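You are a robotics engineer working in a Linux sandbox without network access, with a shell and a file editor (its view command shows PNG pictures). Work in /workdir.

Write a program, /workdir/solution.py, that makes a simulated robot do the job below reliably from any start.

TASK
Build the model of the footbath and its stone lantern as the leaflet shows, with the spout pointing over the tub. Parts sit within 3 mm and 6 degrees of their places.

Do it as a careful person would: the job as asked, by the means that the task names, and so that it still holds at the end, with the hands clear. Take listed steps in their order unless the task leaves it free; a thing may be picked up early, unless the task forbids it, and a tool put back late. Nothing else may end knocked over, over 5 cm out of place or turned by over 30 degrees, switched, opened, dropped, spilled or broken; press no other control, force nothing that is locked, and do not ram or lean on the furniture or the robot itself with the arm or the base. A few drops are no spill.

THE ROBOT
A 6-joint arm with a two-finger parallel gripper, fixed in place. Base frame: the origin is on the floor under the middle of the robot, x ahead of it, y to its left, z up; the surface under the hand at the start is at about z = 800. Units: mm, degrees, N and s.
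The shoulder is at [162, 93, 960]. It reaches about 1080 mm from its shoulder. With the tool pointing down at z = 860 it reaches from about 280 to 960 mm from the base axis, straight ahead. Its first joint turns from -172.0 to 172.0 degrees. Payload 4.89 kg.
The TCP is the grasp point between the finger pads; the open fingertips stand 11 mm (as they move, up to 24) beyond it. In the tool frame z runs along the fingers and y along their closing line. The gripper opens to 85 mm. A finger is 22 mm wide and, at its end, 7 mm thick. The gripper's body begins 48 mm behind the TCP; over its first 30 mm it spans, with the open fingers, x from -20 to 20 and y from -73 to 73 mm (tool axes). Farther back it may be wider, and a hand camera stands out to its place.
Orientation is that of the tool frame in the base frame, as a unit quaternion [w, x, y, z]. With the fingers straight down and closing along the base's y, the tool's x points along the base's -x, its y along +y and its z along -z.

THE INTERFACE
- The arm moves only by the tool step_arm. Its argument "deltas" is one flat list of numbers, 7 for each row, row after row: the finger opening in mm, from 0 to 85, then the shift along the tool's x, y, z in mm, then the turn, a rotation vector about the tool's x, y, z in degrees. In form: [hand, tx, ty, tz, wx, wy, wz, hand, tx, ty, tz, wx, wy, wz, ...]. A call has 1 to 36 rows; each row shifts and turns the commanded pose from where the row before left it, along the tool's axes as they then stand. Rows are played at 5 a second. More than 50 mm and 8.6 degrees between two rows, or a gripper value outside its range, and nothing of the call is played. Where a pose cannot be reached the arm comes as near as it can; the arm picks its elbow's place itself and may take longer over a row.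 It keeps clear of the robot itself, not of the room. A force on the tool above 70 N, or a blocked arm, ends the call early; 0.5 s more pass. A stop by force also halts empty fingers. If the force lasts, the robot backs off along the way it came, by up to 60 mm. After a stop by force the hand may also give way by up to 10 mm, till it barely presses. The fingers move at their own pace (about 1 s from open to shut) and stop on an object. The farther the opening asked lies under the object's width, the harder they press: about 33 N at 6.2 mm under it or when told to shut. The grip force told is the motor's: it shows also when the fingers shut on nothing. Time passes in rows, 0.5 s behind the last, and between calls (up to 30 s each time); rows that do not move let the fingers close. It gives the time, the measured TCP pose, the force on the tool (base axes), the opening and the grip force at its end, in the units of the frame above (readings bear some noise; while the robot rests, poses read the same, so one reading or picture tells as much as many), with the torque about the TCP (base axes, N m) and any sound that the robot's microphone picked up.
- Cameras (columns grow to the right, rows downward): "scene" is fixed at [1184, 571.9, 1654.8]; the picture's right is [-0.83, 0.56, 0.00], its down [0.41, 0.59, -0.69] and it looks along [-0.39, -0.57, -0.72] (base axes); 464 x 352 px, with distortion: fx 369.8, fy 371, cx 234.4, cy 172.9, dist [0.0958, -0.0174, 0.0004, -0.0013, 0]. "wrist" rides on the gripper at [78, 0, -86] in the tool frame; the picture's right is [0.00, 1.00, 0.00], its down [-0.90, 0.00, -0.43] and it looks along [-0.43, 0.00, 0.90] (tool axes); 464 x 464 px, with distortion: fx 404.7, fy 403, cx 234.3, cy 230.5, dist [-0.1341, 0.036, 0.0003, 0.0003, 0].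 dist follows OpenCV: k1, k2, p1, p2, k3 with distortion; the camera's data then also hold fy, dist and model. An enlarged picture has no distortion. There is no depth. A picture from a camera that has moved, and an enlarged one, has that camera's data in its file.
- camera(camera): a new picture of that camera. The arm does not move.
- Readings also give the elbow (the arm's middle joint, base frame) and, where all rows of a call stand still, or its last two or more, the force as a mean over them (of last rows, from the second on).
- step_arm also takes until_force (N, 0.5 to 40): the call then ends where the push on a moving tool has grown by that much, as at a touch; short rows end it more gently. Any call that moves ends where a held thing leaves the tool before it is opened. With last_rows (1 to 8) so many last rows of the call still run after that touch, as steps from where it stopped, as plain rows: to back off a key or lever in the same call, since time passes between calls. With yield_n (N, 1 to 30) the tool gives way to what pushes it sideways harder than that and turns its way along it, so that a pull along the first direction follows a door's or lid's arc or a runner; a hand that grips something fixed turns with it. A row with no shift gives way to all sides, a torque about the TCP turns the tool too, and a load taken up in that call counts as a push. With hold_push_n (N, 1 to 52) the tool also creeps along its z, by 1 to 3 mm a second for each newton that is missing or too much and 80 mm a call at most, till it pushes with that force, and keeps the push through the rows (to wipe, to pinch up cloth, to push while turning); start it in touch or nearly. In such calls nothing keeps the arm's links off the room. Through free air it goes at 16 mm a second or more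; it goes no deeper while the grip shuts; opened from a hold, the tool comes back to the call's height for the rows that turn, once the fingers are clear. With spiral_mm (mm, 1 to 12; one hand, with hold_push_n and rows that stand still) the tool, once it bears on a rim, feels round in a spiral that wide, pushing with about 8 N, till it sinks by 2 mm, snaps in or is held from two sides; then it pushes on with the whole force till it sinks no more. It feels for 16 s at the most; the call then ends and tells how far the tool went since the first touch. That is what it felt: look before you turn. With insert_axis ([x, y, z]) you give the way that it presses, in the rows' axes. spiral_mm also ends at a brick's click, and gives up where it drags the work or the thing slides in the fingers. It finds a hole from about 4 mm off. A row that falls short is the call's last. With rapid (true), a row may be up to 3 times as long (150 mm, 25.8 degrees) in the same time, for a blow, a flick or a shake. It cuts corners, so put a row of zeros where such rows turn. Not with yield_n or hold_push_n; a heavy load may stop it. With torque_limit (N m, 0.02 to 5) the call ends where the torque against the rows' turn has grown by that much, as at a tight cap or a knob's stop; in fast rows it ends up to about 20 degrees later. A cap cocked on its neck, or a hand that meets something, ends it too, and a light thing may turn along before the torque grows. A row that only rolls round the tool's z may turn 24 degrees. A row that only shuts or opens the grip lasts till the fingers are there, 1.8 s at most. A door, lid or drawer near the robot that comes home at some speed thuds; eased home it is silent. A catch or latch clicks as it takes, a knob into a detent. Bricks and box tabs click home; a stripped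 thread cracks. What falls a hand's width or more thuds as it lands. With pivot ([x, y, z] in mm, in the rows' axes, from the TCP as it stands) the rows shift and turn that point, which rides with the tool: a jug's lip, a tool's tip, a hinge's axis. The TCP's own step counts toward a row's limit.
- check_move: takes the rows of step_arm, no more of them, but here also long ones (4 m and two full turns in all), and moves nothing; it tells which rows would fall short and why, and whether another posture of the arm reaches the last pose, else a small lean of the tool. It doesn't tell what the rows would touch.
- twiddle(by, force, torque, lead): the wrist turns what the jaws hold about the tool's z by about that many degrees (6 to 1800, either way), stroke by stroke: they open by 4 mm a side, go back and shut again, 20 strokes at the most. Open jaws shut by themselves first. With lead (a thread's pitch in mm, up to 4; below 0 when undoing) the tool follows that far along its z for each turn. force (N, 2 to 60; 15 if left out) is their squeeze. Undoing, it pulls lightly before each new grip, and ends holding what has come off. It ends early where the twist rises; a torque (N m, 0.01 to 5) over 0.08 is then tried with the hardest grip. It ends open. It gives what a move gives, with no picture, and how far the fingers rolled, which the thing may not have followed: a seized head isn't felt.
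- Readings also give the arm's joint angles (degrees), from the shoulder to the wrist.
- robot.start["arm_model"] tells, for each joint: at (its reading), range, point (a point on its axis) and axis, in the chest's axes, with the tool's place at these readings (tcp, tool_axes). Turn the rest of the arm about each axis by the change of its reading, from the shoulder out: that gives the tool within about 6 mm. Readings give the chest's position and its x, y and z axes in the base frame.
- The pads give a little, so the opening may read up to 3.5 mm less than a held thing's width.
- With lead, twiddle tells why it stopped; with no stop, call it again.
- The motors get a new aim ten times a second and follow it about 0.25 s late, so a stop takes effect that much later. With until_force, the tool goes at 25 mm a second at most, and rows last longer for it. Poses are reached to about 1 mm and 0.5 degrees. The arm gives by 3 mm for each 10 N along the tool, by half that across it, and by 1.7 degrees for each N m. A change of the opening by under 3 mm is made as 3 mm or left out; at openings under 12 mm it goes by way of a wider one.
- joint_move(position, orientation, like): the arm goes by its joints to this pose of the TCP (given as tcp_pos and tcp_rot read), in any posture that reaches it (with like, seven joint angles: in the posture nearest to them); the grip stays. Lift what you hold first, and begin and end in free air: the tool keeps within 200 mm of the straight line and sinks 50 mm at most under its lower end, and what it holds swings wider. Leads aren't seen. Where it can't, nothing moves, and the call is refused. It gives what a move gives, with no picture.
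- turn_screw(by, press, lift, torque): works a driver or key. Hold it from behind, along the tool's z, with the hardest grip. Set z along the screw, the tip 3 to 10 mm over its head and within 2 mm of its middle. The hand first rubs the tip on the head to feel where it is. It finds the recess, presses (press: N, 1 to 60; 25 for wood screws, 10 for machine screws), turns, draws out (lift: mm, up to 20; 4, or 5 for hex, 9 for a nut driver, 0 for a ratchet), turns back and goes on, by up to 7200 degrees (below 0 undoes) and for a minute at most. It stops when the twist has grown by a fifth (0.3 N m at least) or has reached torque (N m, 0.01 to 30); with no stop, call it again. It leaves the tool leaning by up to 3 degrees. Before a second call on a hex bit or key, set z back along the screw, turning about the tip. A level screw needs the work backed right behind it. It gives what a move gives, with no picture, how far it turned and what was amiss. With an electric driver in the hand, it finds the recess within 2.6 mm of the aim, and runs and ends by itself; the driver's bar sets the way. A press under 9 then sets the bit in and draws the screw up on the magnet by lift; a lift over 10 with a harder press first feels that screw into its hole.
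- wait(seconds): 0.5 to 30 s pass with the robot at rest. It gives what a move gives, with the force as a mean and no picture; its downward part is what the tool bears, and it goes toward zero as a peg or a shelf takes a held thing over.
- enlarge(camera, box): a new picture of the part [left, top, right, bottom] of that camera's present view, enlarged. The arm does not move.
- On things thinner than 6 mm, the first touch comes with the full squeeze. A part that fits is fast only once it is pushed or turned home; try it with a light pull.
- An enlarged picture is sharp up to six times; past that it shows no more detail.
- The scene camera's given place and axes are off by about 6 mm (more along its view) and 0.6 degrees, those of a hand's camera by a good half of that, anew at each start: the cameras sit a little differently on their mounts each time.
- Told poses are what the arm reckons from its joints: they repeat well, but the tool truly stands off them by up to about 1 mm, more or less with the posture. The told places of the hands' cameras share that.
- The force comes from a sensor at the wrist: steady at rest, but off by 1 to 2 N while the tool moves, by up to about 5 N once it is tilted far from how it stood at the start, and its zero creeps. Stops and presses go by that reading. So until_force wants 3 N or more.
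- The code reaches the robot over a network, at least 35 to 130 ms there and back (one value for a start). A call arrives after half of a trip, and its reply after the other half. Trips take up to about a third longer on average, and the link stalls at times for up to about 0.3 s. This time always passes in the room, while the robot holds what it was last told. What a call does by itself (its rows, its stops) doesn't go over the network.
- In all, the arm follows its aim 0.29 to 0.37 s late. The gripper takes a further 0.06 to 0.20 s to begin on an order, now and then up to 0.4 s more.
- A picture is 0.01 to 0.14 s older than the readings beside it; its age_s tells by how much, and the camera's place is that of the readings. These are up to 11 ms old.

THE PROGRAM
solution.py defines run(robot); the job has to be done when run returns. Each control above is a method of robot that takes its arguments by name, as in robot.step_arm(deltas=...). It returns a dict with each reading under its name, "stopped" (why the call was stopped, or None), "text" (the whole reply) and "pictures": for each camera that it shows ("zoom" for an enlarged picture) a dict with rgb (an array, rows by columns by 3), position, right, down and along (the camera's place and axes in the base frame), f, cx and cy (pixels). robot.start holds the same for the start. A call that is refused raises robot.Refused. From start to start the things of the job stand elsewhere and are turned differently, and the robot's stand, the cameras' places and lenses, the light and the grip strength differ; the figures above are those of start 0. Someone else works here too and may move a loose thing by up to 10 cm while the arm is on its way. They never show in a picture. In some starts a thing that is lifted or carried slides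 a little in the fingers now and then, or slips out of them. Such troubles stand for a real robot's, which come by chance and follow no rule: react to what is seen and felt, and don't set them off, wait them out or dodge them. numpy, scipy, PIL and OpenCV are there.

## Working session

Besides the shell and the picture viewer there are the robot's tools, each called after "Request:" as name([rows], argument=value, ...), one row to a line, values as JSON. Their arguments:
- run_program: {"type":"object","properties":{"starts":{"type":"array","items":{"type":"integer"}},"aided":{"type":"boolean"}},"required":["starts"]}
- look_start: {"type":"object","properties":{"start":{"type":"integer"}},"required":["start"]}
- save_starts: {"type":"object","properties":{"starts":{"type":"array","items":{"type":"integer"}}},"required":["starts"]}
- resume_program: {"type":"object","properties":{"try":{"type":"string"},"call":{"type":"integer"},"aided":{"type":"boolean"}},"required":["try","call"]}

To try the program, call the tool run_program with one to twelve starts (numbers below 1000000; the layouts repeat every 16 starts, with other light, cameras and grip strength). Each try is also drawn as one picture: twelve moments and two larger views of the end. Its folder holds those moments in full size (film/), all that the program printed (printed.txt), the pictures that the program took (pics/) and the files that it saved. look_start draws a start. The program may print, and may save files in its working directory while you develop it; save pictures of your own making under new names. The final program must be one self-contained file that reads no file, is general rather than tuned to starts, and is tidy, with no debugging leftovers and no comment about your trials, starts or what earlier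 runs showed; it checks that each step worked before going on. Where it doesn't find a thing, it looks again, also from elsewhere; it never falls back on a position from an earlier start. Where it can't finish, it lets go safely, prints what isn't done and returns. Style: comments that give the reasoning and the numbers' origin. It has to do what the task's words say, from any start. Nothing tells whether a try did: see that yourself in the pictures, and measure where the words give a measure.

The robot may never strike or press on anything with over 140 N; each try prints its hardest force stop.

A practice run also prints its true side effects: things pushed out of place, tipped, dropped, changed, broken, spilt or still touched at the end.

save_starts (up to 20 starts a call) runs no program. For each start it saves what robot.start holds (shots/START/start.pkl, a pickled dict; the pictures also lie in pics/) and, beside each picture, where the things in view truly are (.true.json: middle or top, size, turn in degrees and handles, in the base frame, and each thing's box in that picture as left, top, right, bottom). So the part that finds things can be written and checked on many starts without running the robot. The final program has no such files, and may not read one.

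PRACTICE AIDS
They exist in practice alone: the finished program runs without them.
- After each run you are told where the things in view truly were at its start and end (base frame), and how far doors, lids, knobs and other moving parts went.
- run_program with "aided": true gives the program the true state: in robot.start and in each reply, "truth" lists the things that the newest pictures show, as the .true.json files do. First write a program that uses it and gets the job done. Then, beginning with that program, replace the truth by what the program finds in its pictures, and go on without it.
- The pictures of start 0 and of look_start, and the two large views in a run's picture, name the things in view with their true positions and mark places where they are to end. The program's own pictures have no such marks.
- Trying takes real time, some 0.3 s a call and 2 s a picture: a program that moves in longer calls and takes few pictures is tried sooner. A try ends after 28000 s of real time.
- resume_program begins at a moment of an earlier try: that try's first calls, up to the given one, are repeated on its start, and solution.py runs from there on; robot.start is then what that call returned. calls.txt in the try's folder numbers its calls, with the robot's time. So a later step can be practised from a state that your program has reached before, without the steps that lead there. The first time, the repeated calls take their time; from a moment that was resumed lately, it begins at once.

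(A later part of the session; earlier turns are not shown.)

```bash
cd /workdir && cat src/e_fit.py src/ea_locate.py src/f_grip.py
```

```text
# ------------------------------------------------- fitting shapes to pictures

def solve_edges(rows, offsets, strengths, worth, reach, sigma, gone):
    """The step that best brings each point onto one of the edges found beside it.
    sigma is how far each unknown is expected to stray, gone how far it already has."""
    step = np.zeros(rows.shape[1])
    for width in reach * np.array([0.8, 0.6, 0.45, 0.35, 0.35]):
        weights = strengths ** 2 / (1 + ((offsets - (rows @ step)[:, None]) / width) ** 2) ** 2
        pick = np.arange(len(rows)), weights.argmax(1)
        weighted = rows.T * (weights[pick] * worth)
        step = np.linalg.solve(weighted @ rows + np.diag(sigma ** -2.0), weighted @ offsets[pick] - gone / sigma ** 2)
    return step


def motion_rows(points, across, frame):
    """How far the points move across their edges for each mm and degree of the frame."""
    lever = np.cross(points - frame[:3, 3], across) * np.pi / 180
    return np.hstack([across @ frame[:3, :3], lever @ frame[:3, :3]])


def refine(bodies, views, others, frame, sigma, reaches=(2.0, 1.2, 0.7)):
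    """The common move that lays the bodies' edges on those in the pictures.
    sigma gives the expected error along and about the frame's axes."""
    move, gone, sigma = np.eye(4), np.zeros(6), np.array(sigma, float)
    for reach in reaches:
        moved, readings = [Body(body.shape, move @ body.pose) for body in bodies], []
        for view in views:
            points, along, sure = view.outlines(moved, others)
            if len(points) >= 8:
                across, offsets, strengths = view.edges_across(points, along, reach)
                # Neighbouring points err alike, so a picture counts as 30 readings of 0.1 mm and 0.3 pixels.
                scale = view.scale(points)
                worth = np.where(sure, 1.0, 0.5) * min(0.5, 30 / len(points)) / (0.1 ** 2 + (0.3 / scale) ** 2)
                readings.append((motion_rows(points, across, move @ frame), offsets, strengths, worth, scale))
        if readings:
            *columns, scale = map(np.concatenate, zip(*readings))
            step = solve_edges(*columns, max(reach, 1.5 / scale.mean()), sigma, gone)
            move, gone = move @ frame @ nudge(step) @ inverse(frame), gone + step
    return move


def edge_shares(points, along, view):
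    """Each point's share in the outline's two main directions, so that
    a beam's ends count for as much as its long sides."""
    tangent = unit(view.project(points + along) - view.project(points))
    shares = (tangent @ np.linalg.eigh(tangent.T @ tangent)[1]) ** 2 + 0.003
    return shares / shares.sum(0)


def support(body, view, others):
    """How much of the body's sure edges the picture shows where they should be, from 0 to 1."""
    points, along, sure = view.outline(body, others)
    if sure.sum() < 8:
        return 0.0
    _, offsets, strengths = view.edges_across(points[sure], along[sure], 1.0)
    slack = np.hypot(0.5, 0.9 / view.scale(body.middle))
    found = (np.minimum(1, 1.5 * strengths) * np.exp(-(offsets / slack) ** 4)).max(1)
    return float(np.sort(found @ edge_shares(points[sure], along[sure], view)) @ (0.7, 0.3))


def edge_nearness(points, along, moves, view, distances, slack):
    """For each move and each point of an edge, whether it comes to lie within about
    slack mm of an edge of the same direction in the picture, from 0 to 1."""
    moved = carry_each(moves, points)
    pixels = view.project(moved)
    tangent = view.project(carry_each(moves, points + along)) - pixels
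    direction = np.round(np.arctan2(tangent[..., 1], tangent[..., 0]) * 8 / np.pi).astype(int) % 8
    u, v = np.moveaxis(np.clip(pixels.round().astype(int), 0, view.size - 1), -1, 0)
    distance = distances[direction, v, u] / max(1.5, slack * view.scale(moved.mean((0, 1))))
    return view.within(pixels) / (1 + distance ** 2)


def match(body, moves, view, others, slack):
    """For each small move of the body, how near to edges it brings its outline."""
    points, along, sure = view.outline(body, others)
    every = sure.sum() // 130 + 1
    points, along = points[sure][::every], along[sure][::every]
    if len(points) < 8:
        return np.zeros(len(moves))
    return edge_nearness(points, along, moves, view, view.edge_distances, slack) @ edge_shares(points, along, view).mean(1)


def grid_of_moves(frame, *ranges):
    """All moves made of these shifts along and turns about the frame's axes, the least first."""
    steps = np.stack(np.meshgrid(*ranges), -1).reshape(-1, 6).astype(float)
    return frame @ nudge(steps[np.argsort(lengths(steps))]) @ inverse(frame)


def span(reach, step):
    return np.arange(-round(reach / step), round(reach / step) + 1) * float(step)


def contrast(body, moves, view, others, paint, slack):
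    """For each small move of the body, how much more of the paint lies slack mm
    inside the border of its painted faces than as far outside. Bare wood goes by its edges."""
    points, along, _ = view.outline(body, others)
    across = unit(np.cross(along, view.eye - points))
    mask, step = view.painted([body]).astype(int), across * 2 / view.scale(body.middle)
    side = view.sample(mask, points + step) - view.sample(mask, points - step)
    keep = np.flatnonzero(side)
    keep = keep[::len(keep) // 70 + 1]
    if len(keep) < 8:
        return match(body, moves, view, others, 0.75 * slack)
    inward = across[keep] * side[keep, None] * slack
    inside, outside = (view.sample(paint, carry_each(moves, points[keep] + way)) for way in (inward, -inward))
    return (inside - outside).mean(1)


def likeness(body, view, others):
    """How well the picture shows the body, from 0 to 1: by its edges, by its paint
    where it should be, and by the lack of that paint around it."""
    free = ~view.cover(others, fingers=True)
    inside = ndimage.binary_erosion(view.painted([body]), iterations=2) & free
    around = distance_from(view.cover([body])) / view.scale(body.middle)
    around = (around > 1.5) & (around < 5) & free
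    edges = support(body, view, others)
    if inside.sum() < 30 or around.sum() < 30:
        return edges * 0.8
    paint = view.paint(body.shape.paints)
    return edges * float(np.clip(0.15 + paint[inside].mean() - 1.5 * paint[around].mean(), 0, 1))


def track(body, view, others, reach, yaw):
    """Looks for a resting body within so many mm and degrees. Returns (support, body)."""
    shape, step = body.shape, max(0.5, reach / 6)
    moves = grid_of_moves(frame_at(carry(body.pose, shape.paint_middle)), span(reach, step), span(reach, step),
                          0, 0, 0, span(yaw, min(3, 80 / shape.radius)))
    body = Body(shape, moves[match(body, moves, view, others, step).argmax()] @ body.pose)
    body.pose = refine([body], [view], others, frame_at(body.middle), (3, 3, 0.1, 0.05, 0.05, 4)) @ body.pose
    return support(body, view, others), body


def track_in_hand(part, view, others, frame):
    """Measures a held part, which may have slid along the pads or turned between them;
    `frame` is the tool's, set where they touch. Returns (score, part)."""
    def fit(move, play, handicap):
        moved = Body(part.shape, move @ part.pose)
        moved.pose = refine([moved], [view], others, frame, (0.2 + play, 0.15, play, 0.1, play, 0.3), (1.0, 0.6)) @ moved.pose
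        return support(moved, view, others) - handicap, moved

    fits = [fit(np.eye(4), 0.08, 0.0)]
    if fits[0][0] < 0.9:
        # One picture tells depth poorly, so a slide must explain it the better the longer it is.
        for reach, swing in ((5, 3), (12, 24)):
            moves = grid_of_moves(frame, span(reach, reach / 10), 0, span(reach, reach / 10), 0, span(swing, swing ** 0.25), 0)
            far = lengths(carry_each(moves, part.corners) - part.corners).max(1)
            handicaps = 0.04 + 0.025 * np.sqrt(far)
            scores = match(part, moves, view, others, reach / 10) - handicaps
            fits += [fit(moves[k], reach / 10, handicaps[k]) for k in np.argsort(-scores)[:40:8]]
    return likeliest(fits)


def likeliest(fits):
    return max(fits, key=lambda fit: fit[0], default=(0.0, None))


def search(shape, spot, reach, view, others):
    """Looks for the shape, upright on the table but turned any way, with its paint within
    `reach` of the line of sight to the spot. Returns (likeness, body)."""
    step = max(1.5, reach / (8 if shape.paints & PAINTS.keys() else 20), shape.paint_length / 50)
    yaw = min(15.0, np.degrees(3.5 * step / shape.paint_length))
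    paint = np.where(view.cover(others, fingers=True), np.float32(0.3), view.paint(shape.paints))
    paint = cv2.GaussianBlur(paint, (0, 0), 0.5 * step * view.scale(spot))
    centre = view.ground(view.project(spot), TABLE + shape.paint_middle[2])
    moves = grid_of_moves(frame_at(centre), span(reach, step), span(reach, step), 0, 0, 0, 0)
    found = []
    for way in np.arange(0, 360 / shape.turns, yaw):
        body = Body(shape, shift(*centre) @ turn(z=way) @ shift(*-shape.paint_middle))
        scores = contrast(body, moves, view, [], paint, step)
        found.append((scores.max(), Body(shape, moves[scores.argmax()] @ body.pose)))
    found.sort(key=lambda fit: -fit[0])
    bodies = [track(body, view, others, 1.5 * step, yaw)[1] for score, body in found[:4]
              if score > max(0.2, 0.8 * found[0][0])]
    return likeliest((likeness(body, view, others), body) for body in bodies)


def solve_mount(views, base, others):
    """The base's pose and the correction of the camera's that best explain the pictures."""
    # What is known beforehand: the base lies flat on the table, the camera is off by about 3 mm and 0.4 degrees.
    rows = [np.diag(1 / np.array([8, 8, 0.5, 0.03, 0.03, 2, 3, 3, 4, 0.4, 0.4, 0.4]))]
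    offsets = [rows[0][2] * (TABLE - base.pose[2, 3])]
    clear = Counter()
    for view in views:
        view.fingers = view.fingers[2:]     # the pads must not count as hidden by themselves
        # A picture counts as 12 readings: of 0.5 mm on the base, which shares the arm's error, and 0.3 on the pads.
        for body, reach, error in ((base, 10, 0.5), (Body(PADS, view.tool), 8, 0.3)):
            frame = frame_at(body.middle, view.pose)
            moves = grid_of_moves(frame, span(reach, 1.2), span(reach, 1.2), span(10, 2), 0, 0, 0)
            seen = Body(body.shape, moves[match(body, moves, view, others, 1.0).argmax()] @ body.pose)
            seen.pose = refine([seen], [view], others, frame, (3, 3, 4, 1, 1, 1)) @ seen.pose
            if support(seen, view, others) > 0.55:
                points, along, _ = view.outline(seen, others)
                across = unit(np.cross(along, view.eye - points)) * np.sqrt(12 / len(points)) / error
                rows.append(np.hstack([motion_rows(points, across, base.pose) * (body is base),
                                       -motion_rows(points, across, view.pose)]))
                offsets.append(((points - carry(body.pose @ inverse(seen.pose), points)) * across).sum(1))
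                clear[body.shape.name] += 1
    if clear["base"] < 3:
        raise Trouble("too few clear pictures of the base to set the camera right")
    step = np.linalg.lstsq(np.vstack(rows), np.concatenate(offsets), rcond=None)[0]
    return base.pose @ nudge(step[:6]), nudge(step[6:])


def stray_paint(view, paints, known):
    """The patches of these paints that lie clear of the known bodies."""
    return blobs(view, (view.paint(paints) > 0.5) & (distance_from(view.cover(known, fingers=True)) >= 5))


def blobs(view, mask):
    """The mask's sharp-edged patches. Each is given by its border, taken as 12 mm
    over the table, and its area in mm2."""
    mask = mask.astype(np.uint8)
    mask = ndimage.binary_fill_holes(cv2.morphologyEx(mask, cv2.MORPH_CLOSE, np.ones((5, 5)))).astype(np.uint8)
    mask = cv2.morphologyEx(mask, cv2.MORPH_OPEN, np.ones((5, 5)))
    for contour in cv2.findContours(mask, cv2.RETR_EXTERNAL, cv2.CHAIN_APPROX_NONE)[0]:
        u, v = contour[:, 0].T
        points = view.ground(contour[:, 0], TABLE + 12)
        area = cv2.contourArea(points[:, :2].astype(np.float32))
        if area > 100 and (view.edge_distances[:, v, u].min(0) < 3).mean() > 0.35:     # glare has no edges
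            yield points, area


def extent(points):
    """The middle and the (width, length) of the smallest rectangle round the points, seen from above."""
    middle, sides, _ = cv2.minAreaRect(points[:, :2].astype(np.float32))
    return np.array([*middle, points[0, 2]]), np.sort(sides)


# ------------------------------------------- finding a part that lies any way

class Clues:
    """What a picture shows of a missing part's faces of these paints, beyond what the known bodies account for."""

    def __init__(self, shape, paints, view, known):
        self.shape, self.view, self.filling = shape, view, shape.filling(paints)
        blind = distance_from(view.cover([body for body in known if body.shape is LEAFLET], fingers=True)) < 5
        self.open = ~blind & ~view.cover([body for body in known if body.shape in KIT])
        strange = np.array([distance_from(mask) for mask in view.edges & ~view.traced(known) & ~blind])
        self.strange = strange.min(0) < 2
        self.distances = np.minimum(strange, view.edge_distances + 1.5)     # known edges count for less
        # A pixel speaks for the part (1) or against it (-1); neither where it could be hidden or look like another.
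        alike = paints | (GREYS if paints & GREYS else set())
        self.votes = np.where(view.paint(paints) > 0.5, 1.0, -1.0 * self.open)
        self.votes[blind | (distance_from(view.painted(known, alike | {"hole"})) < 4)] = 0
        # Grey on the grey base, and bare wood anywhere, is given away by its edges alone.
        masked = (view.painted(known, alike & {"plate"}) | ("wood" in alike)) & self.open & (self.votes < 1)
        outlined = ndimage.binary_fill_holes(ndimage.binary_closing(self.strange, iterations=8))
        self.votes[masked] = 0.6 * ndimage.binary_opening(outlined, iterations=4)[masked]
        self.soft = cv2.GaussianBlur(self.votes, (0, 0), 2)
        self.soft[[0, -1]] = self.soft[:, [0, -1]] = 0

    def score(self, poses, slack):
        """How well the part at each pose would explain the paint and the edges."""
        every = len(self.shape.edge_points[0]) // 110 + 1
        points, along, *normals = (column[::every] for column in self.shape.edge_points[:4])
        eyes = np.einsum("pi,pij->pj", self.view.eye - poses[:, :3, 3], poses[:, :3, :3])
        first, second = (eyes @ normal.T > (points * normal).sum(1) for normal in normals)
        shown = (first != second) | first & (normals[0] == normals[1]).all(1)
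        near = edge_nearness(points, along, poses, self.view, self.distances, slack)
        return ((near * shown).sum(1) / (shown.sum(1) + 1)
                + self.view.sample(self.soft, carry_each(poses, self.filling)).mean(1))

    def agreement(self, body):
        """For each pixel that the body would take up, whether it is painted or bare as it should be."""
        inside = ndimage.binary_erosion(self.view.cover([body]), iterations=2) & self.open
        return (self.view.painted([body]) == (self.view.paint(body.shape.paints) > 0.3))[inside]


def guess_poses(shape, spot, clues, random, count=5000):
    """Two sets of poses that put the shape where the pictures agree that something is:
    turned any way, and resting on the table, on the base or in its holes."""
    cells = np.stack(np.meshgrid(span(100, 4), span(100, 4), np.arange(3, 170, 4)), -1).reshape(-1, 3) + (*spot[:2], TABLE)
    votes = sum(clue.view.sample(clue.soft, cells) for clue in clues) - lengths((cells - spot)[:, :2]) / 150
    cells = cells[votes >= votes.max() - 0.3 * abs(votes.max())]
    tumbled = nudge(np.hstack([np.zeros((count, 3)), Rotation.random(count, random).as_rotvec(degrees=True)]))
    resting = nudge(random.uniform(0, 360, (count, 1)) * (0, 0, 0, 0, 0, 1)) @ random.choice(shape.rests, count)
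    resting[:, 2, 3] += random.choice((0, 0, DECK, DECK - 8), count)
    for poses, free in ((tumbled, 3), (resting, 2)):
        # Where it shows whole its middle is the cells' middle; else any of its points may be in any cell.
        share = random.uniform(0, 1, (count, 1))
        own, seen = ((1 - share) * points.mean(0) + share * random.choice(points, count)
                     for points in (clues[0].filling, cells))
        poses[:, :free, 3] = (seen - np.einsum("pij,pj->pi", poses[:, :3, :3], own))[:, :free]
    return tumbled, resting


def climb(shape, poses, may_tilt, clues, random):
    """Betters the best of the guesses by random steps, first of 4 mm and
    at last of 0.7. Returns the five best that are unlike each other."""
    def score(batch, slack):
        sunk = np.maximum(0, TABLE - 1 - carry_each(batch, shape.corners)[..., 2].min(1))
        return np.mean([clue.score(batch, slack) for clue in clues], 0) - 0.03 * sunk

    scores = np.concatenate([score(batch, 3.0) for batch in np.split(poses, 5)])
    poses, centre = poses[np.argsort(-scores)[:120]], shift(*shape.middle)
    for size in np.geomspace(4, 0.7, 6):
        scores = score(poses, size)
        for _ in range(12):
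            shifts, turns = random.normal(0, size, (2, len(poses), 3)) * (random.uniform(size=(2, len(poses), 3)) < 0.4)
            turns = turns / shape.girths if may_tilt else turns[:, :1] * poses[:, 2, :3] / shape.radius
            tried = poses @ centre @ nudge(np.hstack([shifts, np.degrees(turns)])) @ inverse(centre)
            new = score(tried, size)
            poses[new > scores], scores = tried[new > scores], np.maximum(scores, new)
    best = []
    for pose in poses[np.argsort(-scores)]:
        if len(best) < 5 and all(shape.apart(pose, other) > 10 for other in best):
            best.append(pose)
    return best


def backing(body, views, others):
    """The body's support in several pictures, each counting by how much of it it shows."""
    weights = [view.outline(body, others)[2].sum() for view in views]
    return float(np.dot(weights, [support(body, view, others) for view in views]) / max(sum(weights), 20 * len(views), 1))


def credit(body, clues, others):
    """The body's backing, lessened if its paint is wrong, if its edges are
    mostly those of known things, or if it lies inside one."""
    agreement = np.concatenate([[0]] + [clue.agreement(body) for clue in clues]).mean()
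    novelty = np.concatenate([[0]] + [clue.view.sample(clue.strange, clue.view.outline(body, others)[0]) for clue in clues]).mean()
    joint = 11 if body.shape.tilt(body.pose) < 20 else 3        # upright, it may have dropped into a hole
    sunk = max(0.0, body.depth_in([]) - 1.5, body.depth_in(others) - joint)
    return (backing(body, [clue.view for clue in clues], others)
            * min(1.0, 0.25 + agreement) * min(1.0, 0.4 + 2 * novelty) - 0.05 * sunk)


def locate(shape, paints, spot, views, others):
    """Finds the shape near the spot in pictures from several sides. Returns (score, body)."""
    random = np.random.default_rng(0)
    clues = [Clues(shape, paints, view, others) for view in views]
    tumbled, resting = guess_poses(shape, spot, clues, random)
    fits = []
    for pose in climb(shape, tumbled, True, clues, random) + climb(shape, resting, False, clues, random):
        body = Body(shape, pose)
        body.pose = refine([body], views, others, frame_at(body.middle), (3, 3, 3, 8, 8, 8), (3.0, 2.0, 1.2, 0.8)) @ pose
        fits.append((credit(body, clues, others), body))
    return likeliest(fits)


# -------------------------------------------------------- choosing a grip

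AIR = 4.0       # between each open pad and the part
SQUEEZE = 8.0       # asked under the part's width: the full grip comes at 6.2 mm
APPROACH = 50.0     # the hand comes and goes along its fingers for so far


class Grip:
    """The tool's pose in the part's frame, the width between the pads, and the
    middle of what they touch (tool frame)."""

    def __init__(self, pose, width, contact, cost, air=AIR):
        self.pose, self.width, self.contact, self.cost = pose, width, contact, cost
        self.opening = width + 2 * air


# The leaflet is taken 20 mm inside the top edge of its board, with the hand in the board's plane.
LEAFLET_GRIPS = [
    Grip(shift(x, 141, 245.6) @ turn(x=-29.6) @ turn(y=lean) @ DOWN @ turn(z=flip) @ shift(z=-20), 4.0, 15 * Z,
         0.05 * abs(lean) + 0.02 * abs(x), 22.0)
    for x in (-190, -100, 0, 100, 190) for lean in (-60, -40, -20, 0, 20, 40, 60) for flip in (0, 180)
    if abs(lean) <= 20 or lean * x > 150 * abs(lean)]


@lru_cache(maxsize=None)
def grips(shape):
    """All grips on the shape's flats, in groups that share the tool's direction. A grip costs
    the more the less of the pads it uses, the sooner a sliding part would leave
    their tips, and the farther it is from the centre of mass."""
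    groups = []
    for axis, low, high in shape.flats:
        across, low, high = np.eye(3)[axis], np.array(low, float), np.array(high, float)
        centre, width = (low + high) / 2, high[axis] - low[axis]
        ranges = [np.arange(a + 0.5, b) if k != axis else centre[k] for k, (a, b) in enumerate(zip(low, high))]
        face = np.stack(np.meshgrid(*ranges), -1).reshape(-1, 3) - centre       # a point for each mm2
        for tilt in np.arange(0, 360, 7.5):
            along = carry(turn(*across * tilt), Y if axis == 2 else -Z)
            way = shift(*centre)
            way[:3, :3] = np.stack([np.cross(across, along), across, along], 1)
            points, group = face @ way[:3, :3], []
            for side in (0, -7, 7, -16, 16, -30, 30):
                strip = points[np.abs(points[:, 0] - side) < 11]
                for depth in (5, 6, 7.3, 9.3, 11, 13, 16, 20, 25) if len(strip) else ():
                    tip = strip[:, 2].min() - 0.5 + depth
                    touched, place = strip[strip[:, 2] < tip], np.array([side, 0, tip - fingertip(width)])
                    if len(touched) >= 60:
                        lever = carry(way, touched.mean(0)) - shape.balance
                        cost = (150 / len(touched) + 6 / depth + 0.02 * depth
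                                + 0.04 * norm(lever[:2]) + 0.02 * abs(side))
                        group.append(Grip(way @ shift(*place), width, touched.mean(0) - place, cost))
            if group:
                groups += [group, [Grip(grip.pose @ turn(z=180), width, grip.contact * (-1, 1, 1), grip.cost)
                                   for grip in group]]
    return groups


class Site:
    """A part at some pose, and how well the hand gets at it there."""

    def __init__(self, body, room):
        self.body, self.room = body, room
        self.near = room.skin[lengths(room.skin - body.middle) < 240]
        self.own = carry(body.pose, body.shape.skin)
        self._costs = {}

    def lean_cost(self, grip):
        lean = angle(self.body.pose[:3, :3] @ grip.pose[:3, 2], -Z)
        return 0.015 * lean + (lean / 45) ** 2 if lean < 70 else np.inf

    def cost(self, grip):
        """0 with 5 mm or more to spare all round, infinite with under 1.2 mm or out of reach."""
        if grip not in self._costs:
            gap = self._gap(self.body.pose @ grip.pose, grip)
            self._costs[grip] = 2 / gap - 0.4 if gap >= 1.2 else np.inf
        return self._costs[grip]

    def _gap(self, tool, grip):
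        gap, height = 5.0, hand_height(tool, grip.width - 1)
        # Open, the hand moves along its fingers; shut, it moves straight up or down with the part.
        passes = [(tool @ shift(z=-back), grip.opening) for back in (0, 15, 30, APPROACH)]
        passes += [(shift(z=up) @ tool, grip.width) for up in (0, 15, 30, APPROACH)]
        if height < 1.2 or any(self.room.link_gap(passes[k][0]) < LINK_MARGIN for k in (0, 3, 7)):
            return 0.0
        if min(hand_gap(carry(inverse(pose), self.own), opening) for pose, opening in passes[:3]) < 1.5:
            return 0.0
        near = self.near[self.near[:, 2] > TABLE + height - 1.2]      # heights are known well enough for that
        for pose, opening in passes:
            gap = min(gap, hand_gap(carry(inverse(pose), near), opening))
            if gap < 1.2:
                break
        return gap


def choose_grip(source, goals, penalty):
    """The best (grip, goal) that takes the part at the source and sets it
    at one of the goals, or None. penalty(grip, goal) adds to a direction's cost."""
    options = []
    for group in grips(source.body.shape):
        for goal in goals:
            cost = source.lean_cost(group[0]) + goal.lean_cost(group[0])
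            if cost < np.inf:
                cost += penalty(group[len(group) // 10], goal)
                options += [(cost + grip.cost, grip, goal) for grip in group]
    least, best = np.inf, None
    for cost, grip, goal in sorted(options, key=lambda option: option[0]):
        if cost >= least:
            break
        cost += source.cost(grip)
        if cost < least and cost + goal.cost(grip) < least:
            least, best = cost + goal.cost(grip), (grip, goal)
    return best
```

```bash
cd /workdir && cat src/g_shop.py src/i_build.py
```

```text
# ------------------------------------------------------ finding the things

SURE = 0.62     # right fits have a likeness of 0.7 to 1, wrong ones under 0.6


class Shop:
    """What is known of the room, and the looking that keeps it true."""

    def __init__(self, robot):
        self.arm = Arm(robot)
        self.eyes = Eyes(robot, self.arm)
        scene = robot.start["pictures"]["scene"]
        position, along = np.array(scene["position"]), np.array(scene["along"])
        self.centre = position + along * (TABLE - position[2]) / along[2]       # where to look first
        self.last_seen = {}     # for each kind of part, where one last went missing
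        self.bodies = []        # all that stands in the room
        self.held = None        # the part in the hand, with its pose in the tool's frame
        self.base = self.rack = self.leaflet = self.leaflet_home = self.table = None

    def model(self):
        return [self.base] + [body for body in self.bodies if body.seat is not None]

    def loose(self):
        return [body for body in self.bodies if body.shape in KIT and body.seat is None]

    def missing(self):
        """The kinds of the parts whose places are not known."""
        known = Counter(body.shape for body in self.bodies + [self.held] if body)
        return list((Counter(KIT) - known).elements())

    def forget(self, body):
        self.bodies.remove(body)
        self.last_seen[body.shape] = body.middle

    def go(self, tool):
        self.follow(self.route(tool))

    def route(self, tool):
        load = carry(self.held.pose, self.held.shape.rough) if self.held else None
        return Room(self.bodies).route(self.arm.tool, tool, max(self.arm.opening, self.arm.asked), load)

    def follow(self, route):
        if route is None:
            raise Trouble("there is no clear way")
        stopped = self.arm.play(route, still=3)
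        self.check_hold()
        if stopped:
            raise Bumped(f"the arm was stopped on its way ({stopped})")

    def check_hold(self):
        # With nothing between them the fingers get to the opening asked, 8 mm under the part's width.
        if self.held and (self.arm.lost_hold or self.arm.opening < self.arm.asked + 2):
            raise Dropped("it left the fingers")

    def face(self, point, distance, lean=0, bearing=0, roll=None):
        """Brings the camera that far from the point to look at it, leaning about so much: toward
        the bearing, or else any way but with the last joint at `roll`. Returns whether it could."""
        arm, room = self.arm, Room(self.bodies)
        # Till they are found, the hand stays above the leaflet (264 mm high) and the racked posts (102).
        lowest = 290 if not self.leaflet else 130 if not self.rack else 30
        # Pitched by 8 degrees, the camera has the point midway between the fingers and the picture's top.
        behind = DOWN @ shift(z=-distance) @ turn(x=-8) @ inverse(self.eyes.mount)
        wanted, options = carry(turn(z=bearing) @ turn(y=lean), Z), []
        for slant, side, spin in itertools.product((6, 18, 30, 42), range(0, 360, 45), range(0, 360, 20)):
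            way = turn(z=side) @ turn(y=slant)
            tool = shift(*point) @ way @ turn(z=spin - side) @ behind
            found = posture(tool)
            if found and hand_height(tool, 85) > lowest:
                effort = 0.12 * abs(found[0] - arm.roll) + 0.3 * angle(tool[:3, 2], -Z)
                cost = (1 + lean / 20) * angle(way[:3, 2], wanted) + effort if roll is None else abs(slant - lean) + abs(found[0] - roll)
                options.append((cost, tool))
        blinds = [body for body in self.bodies if body is self.leaflet or not body.overhangs(point[None])[0]]
        tools = (tool for _, tool in sorted(options, key=lambda option: option[0])
                 if room.free(tool, 85, None, 22) and self.eyes.sight(tool, 85).shows(point[None], blinds)[0])
        for tool in itertools.islice(tools, 3):
            route = self.route(tool)
            if route:
                with contextlib.suppress(OutOfReach):
                    self.follow(route)
                    if arm.asked < 85:
                        arm.fingers(85)
                    return True
        return False

    def look_round(self, point, radius):
        """Pictures from four sides of what lies within the radius round the point."""
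        return [self.eyes.wide() for bearing in (45, 135, 225, 315)
                if any(self.face(point, distance + 1.2 * radius, 35, bearing) for distance in (240, 320))]

    def sweep(self, centre, notice, done):
        """Looks over the table, from the centre outward, and hands each picture to `notice` till
        `done`. If that was not enough it looks once more, from nearer and from other places."""
        for distance in (430, 320):
            cells = np.stack(np.meshgrid(span(640, 40), span(640, 40), DECK + 2), -1).reshape(-1, 3) + self.centre
            radius = lengths((cells - SHOULDER)[:, :2])
            cells = cells[(radius > 300) & (radius < 1080) & (lengths(cells - self.centre) < 660)]
            if self.leaflet:
                cells = cells[~self.leaflet.overhangs(cells)]
            aims, last = cells, centre
            while len(aims) and len(cells) and not done():
                # A picture takes in about 0.4 of its distance round its aim.
                gain = (cdist(aims, cells) < 0.4 * distance) @ np.exp(-lengths((cells - centre)[:, :2]) / 250)
                if gain.max() < 0.4:
                    break
                last = aims[(gain / (1 + lengths(aims - last) / 1500)).argmax()]
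                aims = aims[lengths(aims - last) > 90]
                if self.face(last, distance):
                    view = self.eyes.wide()
                    notice(view)
                    steep = lengths((cells - view.eye)[:, :2]) < 0.75 * distance
                    cells = cells[~(steep & view.shows(cells, self.bodies, 60))]
        return done()

    def seek(self, shape):
        """Looks for a part that has fallen or been moved, outward from where it was last
        known and then in the model from its sides. Returns whether it was found."""
        def found():
            return shape not in self.missing()

        def notice(view):
            patches = blobs(view, Clues(shape, paints, view, self.bodies).votes > 0.5)
            for points, _ in sorted(patches, key=lambda patch: -patch[1]):
                spot, size = extent(points)
                if (not found() and size[1] < 2.5 * shape.radius + 40 and self.table.overhangs(spot[None], 120)[0]
                        and all(norm(spot - other) > 30 for other in examined)):
                    examined.append(spot)
                    # It lies on the first thing that the line of sight meets.
                    ray = np.array([view.ground(view.project(spot), z) for z in TABLE + np.arange(170, 0, -8)])
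                    self.examine(shape, paints, ray[np.r_[view.hidden(ray[1:], self.bodies), True].argmax()])

        # Bare wood gives many false leads, so it is looked for last.
        for paints in [shape.paints - {"wood"}] + [shape.paints] * ("wood" in shape.paints):
            examined = []
            if not self.sweep(self.last_seen.get(shape, self.centre), notice, found):
                self.examine(shape, paints, self.base.middle + 25 * Z)
        return found()

    def examine(self, shape, paints, spot):
        """Adds the part if it lies near the spot. Where that is in doubt, it looks again, better aimed."""
        for _ in range(2):
            views = self.look_round(spot, shape.radius)
            score, body = locate(shape, paints, spot, views, self.bodies) if len(views) > 1 else (0, None)
            if score > SURE:
                self.bodies.append(body)
            if not 0.4 < score <= SURE:
                break
            spot = body.middle

    def notice_parts(self, view):
        """Adds what the picture shows of the rack and of the upright parts not found yet."""
        if not self.rack:
            self._notice_rack(view)
        fingers = distance_from(view.cover([], fingers=True)) < 10
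        for paints in ({"red"}, {"brown"}, {"water"}, {"green"}, {"slate", "stone", "yellow"}, {"white"}):
            for points, _ in stray_paint(view, paints, self.bodies):
                spot, size = extent(points)
                whole = view.within(view.project(points)).all() and not view.sample(fingers, points).any()
                if not whole or not 280 < norm((spot - SHOULDER)[:2]) < 1150:
                    continue
                guesses = []
                for shape in dict.fromkeys(self.missing()):
                    plan = extent(shape.painted)[1]
                    # Seen from aside, a thing looks longer by up to its height.
                    fits = (0.6 * plan < size).all() and (size < 1.3 * plan + np.ptp(shape.painted[:, 2]) + 60).all()
                    if shape.paints & paints and shape not in (POST, GABLE) and fits:
                        guesses.append((shape, spot, 6 + np.abs(size - plan).max() / 2))
                if guesses:
                    close = self.eyes.close(points, 22)
                    score, body = likeliest(search(*guess, close, self.bodies) for guess in guesses)
                    if score > SURE and body.depth_in(self.bodies) < 3 and self._explains(body, points, view):
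                        self.bodies.append(body)

    @staticmethod
    def _explains(body, points, view):
        """Whether the body takes up most of the patch, not just one end of a longer part."""
        return view.sample(ndimage.binary_dilation(view.cover([body]), iterations=5), points).mean() > 0.4

    def notice_base(self, view):
        # Till the base shows where the table is, the warmer part of the picture stands in for it.
        tones = view.tones[view.tones[..., 2] > np.percentile(view.tones[..., 2], 30)]
        order = np.argsort(tones[:, 0] - tones[:, 1])
        view.tint = np.median(tones[order[len(order) * 7 // 10:len(order) * 9 // 10], :2], 0)
        _, base = likeliest(search(BASE, points.mean(0), 8, view, [])
                            for points, area in stray_paint(view, {"green"}, []) if 1200 < area < 3000)   # the moss
        if not base:
            return
        # The camera is not set right yet, so the base may seem a few mm off the table.
        seeming = refine([base], [view], [], frame_at(base.middle), (3, 3, 5, 0.5, 0.5, 1), (3.0, 2.0, 1.2)) @ base.pose
        if support(Body(BASE, seeming), view, []) > SURE:
            plate = view.cover([base])
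            around = ndimage.binary_dilation(plate, iterations=40) & ~view.cover([base], fingers=True)
            self.eyes.tint = np.median(view.tones[around][:, :2], 0)
            self.base, self.centre = base, base.middle * (1, 1, 0) + TABLE * Z
            self.bodies.append(base)

    def _notice_rack(self, view):
        for points, _ in stray_paint(view, {"brown"}, self.bodies):
            spot, size = extent(points)
            gables = [patch for patch, _ in stray_paint(view, {"white"}, self.bodies) if norm(patch.mean(0) - spot) < 90]
            if gables and size[0] > 25 and view.within(view.project(spot), 60):
                score, rack = search(FULL_RACK, spot, 70, view, self.bodies)
                if score > 0.55 * SURE:      # bare wood on a wooden table shows fewer of its edges
                    self.rack = Body(RACK, rack.pose)
                    self.bodies += [self.rack] + [Body(shape, rack.pose @ pose) for shape, pose in RACKED]
                    return

    def find_leaflet(self, guess):
        """Finds the leaflet's white board within 120 mm of the guess, from before both its ends."""
        views = [self.eyes.wide() for side in (-1, 1)
                 if any(self.face(carry(guess, (side * x, -100, 0)), distance) for x in (170, 50) for distance in (470, 380))]
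        leaflet, score = Body(LEAFLET, guess), 0
        others = without(self.bodies, self.leaflet)
        for reach, step, yaws in ((120, 8, span(15, 3)), (10, 2, span(3, 0.5))):
            moves = grid_of_moves(leaflet.pose, span(reach, step), span(reach, step), 0, 0, 0, yaws)
            scores = np.zeros(len(moves))
            for view in views:
                white = view.paint({"white"}) * ~view.cover(others, fingers=True)
                scores += contrast(leaflet, moves, view, [], cv2.GaussianBlur(white, (0, 0), step / 2), step)
            leaflet.pose, score = moves[scores.argmax()] @ leaflet.pose, scores.max()
        if score < 0.6:
            raise Trouble("the leaflet's stand was not found, so the arm could not keep clear of it")
        self.leaflet, self.bodies = leaflet, others + [leaflet]

    def calibrate(self):
        """Finds how the camera truly sits on the hand: only then are the pads seen where they
        are, and the base in the same place from far and near with the hand rolled any way."""
        side = -1 if self.arm.roll > 0 else 1
        views = [self.eyes.wide() for roll, distance in ((-135, 400), (-135, 250), (-45, 250), (45, 400), (45, 250), (135, 250))
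                 if self.face(self.base.middle + 10 * Z, distance, 25, roll=side * roll)]
        self.base.pose, correction = solve_mount(views, self.base, [self.leaflet])
        self.eyes.mount = self.eyes.mount @ correction

    def survey(self):
        self.follow(between(self.arm.tool, shift(z=max(0, TABLE + 330 - self.arm.tool[2, 3])) @ self.arm.tool))
        if not self.sweep(self.centre, self.notice_base, lambda: self.base):
            raise Trouble("the base was not found")
        self.find_leaflet(self.base.pose @ shift(22, 160))     # it stands along the base's long side
        self.calibrate()
        self.find_leaflet(self.leaflet.pose)
        self.leaflet_home = self.leaflet.pose
        self.sweep(self.centre, self.notice_parts, lambda: not self.missing())
        # The base is square to the table, so the rectangle round all that stands there is table too.
        corners = carry(inverse(self.base.pose), np.vstack([body.corners for body in self.bodies]))
        self.table = Body(Shape("table", [block("wood", *((z, *np.ptp(corners, axis=0)[:2]) for z in (-1, 0)))]),
                          self.base.pose @ shift(*middle_of(corners)[:2]))


# --------------------------------------------------------------- building

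# Where to try a joint, nearest first: each takes an error of about 1 mm. The camera
# judges least well along the tool's x.
PROBES = sorted(((1.5 * (i + j / 2), 1.3 * j, 0) for i in range(-4, 5) for j in range(-2, 3)),
                key=lambda at: np.hypot(at[0], 1.6 * at[1]))
ATTEMPTS = 20       # for each step; a part that lies upside down in a tight corner takes six


class Builder(Handler):
    """Sets the parts into the model."""

    def track_model(self, view, others):
        """Follows the base, which a part that rubs on it may drag along by a few mm."""
        model, frame = self.model(), frame_at(self.base.middle)
        points, along, sure = view.outlines(model, others)
        if sure.sum() < 60:     # the part in the hand hides it
            return
        moves = grid_of_moves(frame, span(6, 1), span(6, 1), 0, 0, 0, span(3, 0.75))
        scores = edge_nearness(points[sure], along[sure], moves, view, view.edge_distances, 1.0).mean(1)
        move = moves[scores.argmax() if scores.max() > scores[0] + 0.08 else 0]
        moved = [Body(body.shape, move @ body.pose) for body in model]
        move = refine(moved, [view], others, frame, (1, 1, 0.2, 0.02, 0.02, 0.5)) @ move
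        for body in model:
            body.pose = move @ body.pose

    def aim(self, seat, depth):
        """With the part just over its seat, measures both in one picture, so that the
        camera's and the arm's errors cancel. Returns the tool pose that seats it."""
        goal = self.base.pose @ seat
        self.follow(between(self.arm.tool, shift(z=depth + 4) @ goal @ inverse(self.held.pose), 12))
        corners = carry(goal, self.held.shape.corners)
        view = self.eyes.close(np.vstack([corners, corners + (depth + 4) * Z]), 15)
        part = self.look_in_hand(view)
        move = refine(self.model(), [view], [part], frame_at(goal[:3, 3]), (0.7, 0.7, 0.2, 0.02, 0.02, 0.2))
        return move @ goal @ inverse(self.held.pose)

    def feel_in(self, tool, depth):
        """Lowers the part into its joint. Returns how far it stays above its seat."""
        arm = self.arm
        arm.line(shift(z=depth + 3) @ tool)
        proud = self.lower(tool, 4)
        if proud < 1.2:
            return proud
        if self.held.shape is not ROOF:     # rubbed round, the roof would tip between the pads
            arm.play([], still=3, hold_push_n=10, spiral_mm=2.5, insert_axis=[float(n) for n in -arm.tool[2, :3]])
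            self.check_hold()
            arm.line(shift(z=0.5 + 0.3 * max(0.0, arm.force[2])) @ arm.tool)
            force = 6
        elif proud < depth - 1:
            force = 12
        else:
            return proud
        return self.lower(shift(z=tool[2, 3] - arm.tool[2, 3]) @ arm.tool, force)

    def insert(self, seat, depth):
        """Sets the held part into its seat on the base."""
        arm = self.arm
        self.go(shift(z=APPROACH) @ self.base.pose @ seat @ inverse(self.held.pose))
        part = self.look_in_hand()
        self.track_model(self.eyes.wide(), [part])
        rim = 0.0
        for probe in PROBES[:19 if part.shape is ROOF else 5]:
            tool = self.aim(seat, depth)
            if Room(self.bodies).gap(shift(z=2) @ tool, self.grip.width) == 0:
                raise Trouble("it has slid too far between the pads")
            proud = self.feel_in(shift(*carry(turn(z=heading(tool[:3, 0])), probe)) @ tool, depth)
            # It is home when it bears at the seat's height, or the joint's depth under where it met the rim.
            if proud < max(2.5, min(rim - depth + 1.5, depth - 2)):
                return
            rim = max(rim, proud)
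            arm.line(shift(z=max(2, depth + 4 - proud)) @ arm.tool, 8, 0)
        raise Misfit("it did not go into its joint")

    def sits(self, body, views):
        """Whether the pictures show the part at its seat, within the joint's play."""
        others = without(self.bodies, body)
        move = refine([body], views, others, frame_at(body.middle), (1, 1, 0.3, 0.7, 0.7, 1.5))
        return backing(Body(body.shape, move @ body.pose), views, others) > SURE

    def inspect(self, parts):
        """Checks these parts of the model from all sides. One that is out of place counts as missing again."""
        views = self.look_round(np.mean([body.middle for body in parts or [self.base]], 0), 70)
        for view in views:
            self.track_model(view, [])
        for body in parts:
            if not self.sits(body, views):
                self.forget(body)

    def open_steps(self):
        return [(shape, seat, depth) for shape, seat, depth in STEPS
                if not any(body.shape is shape and shape.apart(body.seat, seat) < 1 for body in self.model()[1:])]

    def next_part(self, shape, goals):
        """Of the loose parts of that kind the nearest that can be set straight away;
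        but first of all one that has fallen on the base."""
        if shape in self.missing():
            self.seek(shape)
        parts = sorted((body for body in self.loose() if body.shape is shape),
                       key=lambda body: norm(body.middle - self.base.middle))
        if not parts:
            raise Lost("it was not found")
        return next((body for body in parts if self.base.overhangs(body.corners).any() or self.plan(body, goals)),
                    parts[0])

    def try_step(self, shape, seat, depth):
        """Does the step and checks it, or does the next thing that it needs."""
        goals = [self.base.pose @ seat @ like for like in shape.likes]
        body = self.next_part(shape, goals)
        if shape.apart(body.pose, goals[0]) > 2:        # else it has dropped right into its joint
            if not self.plan(body, goals):
                self.work_free(body, goals)
                return
            seat = inverse(self.base.pose) @ self.take(body, goals)
            self.insert(seat, depth)
            body = self.let_go()
        body.pose, body.seat = self.base.pose @ seat, seat
        self.track_model(self.eyes.wide(), [])
        if not self.sits(body, [self.eyes.close(body.corners, 15)]):
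            self.inspect([body])

    def recover(self, trouble):
        """Frees the hand, and forgets what can no longer be trusted."""
        arm = self.arm
        if isinstance(trouble, Dropped):
            self.last_seen[self.held.shape], self.held = arm.tool[:3, 3], None
        if arm.tool[2, 3] < TABLE + 150:
            arm.line(shift(z=30) @ arm.tool, 10, until_force=15)
        if self.held:
            self.put_away()
        if isinstance(trouble, Bumped):
            self.review()
        if isinstance(trouble, Misfit):
            self.inspect(self.model()[1:][-1:])

    def persist(self, action, done):
        """Repeats the action till done() holds, putting right what goes wrong."""
        trouble = None
        for _ in range(ATTEMPTS):
            try:
                if trouble:
                    self.recover(trouble)
                    trouble = None
                if done():
                    return
                action()
            except Lost:
                raise
            except Trouble as new_trouble:
                trouble = new_trouble
        raise trouble or Trouble("it took too many attempts")

    def build(self):
        self.survey()
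        for left in reversed(range(len(STEPS))):
            self.persist(lambda: self.try_step(*self.open_steps()[0]), lambda: len(self.open_steps()) <= left)

    def leaflet_is_home(self):
        return lengths(self.leaflet.corners - carry(self.leaflet_home, LEAFLET.corners)).max() < 20

    def tidy_up(self):
        if self.held:
            self.recover(None)
        if self.table:
            self.persist(lambda: self.slide_leaflet(self.leaflet_home), self.leaflet_is_home)
            self.face(self.base.middle + 60 * Z, 380)


def run(robot):
    builder = Builder(robot)
    try:
        builder.build()
        print("The footbath and its lantern are built.")
    except (Trouble, robot.Refused) as trouble:
        print(f"Stopped, as {trouble}. Not set:", ", ".join(shape.name for shape, _, _ in builder.open_steps()))
    try:
        builder.tidy_up()
    except (Trouble, robot.Refused) as trouble:
        print(f"Not tidied up, as {trouble}.")
```

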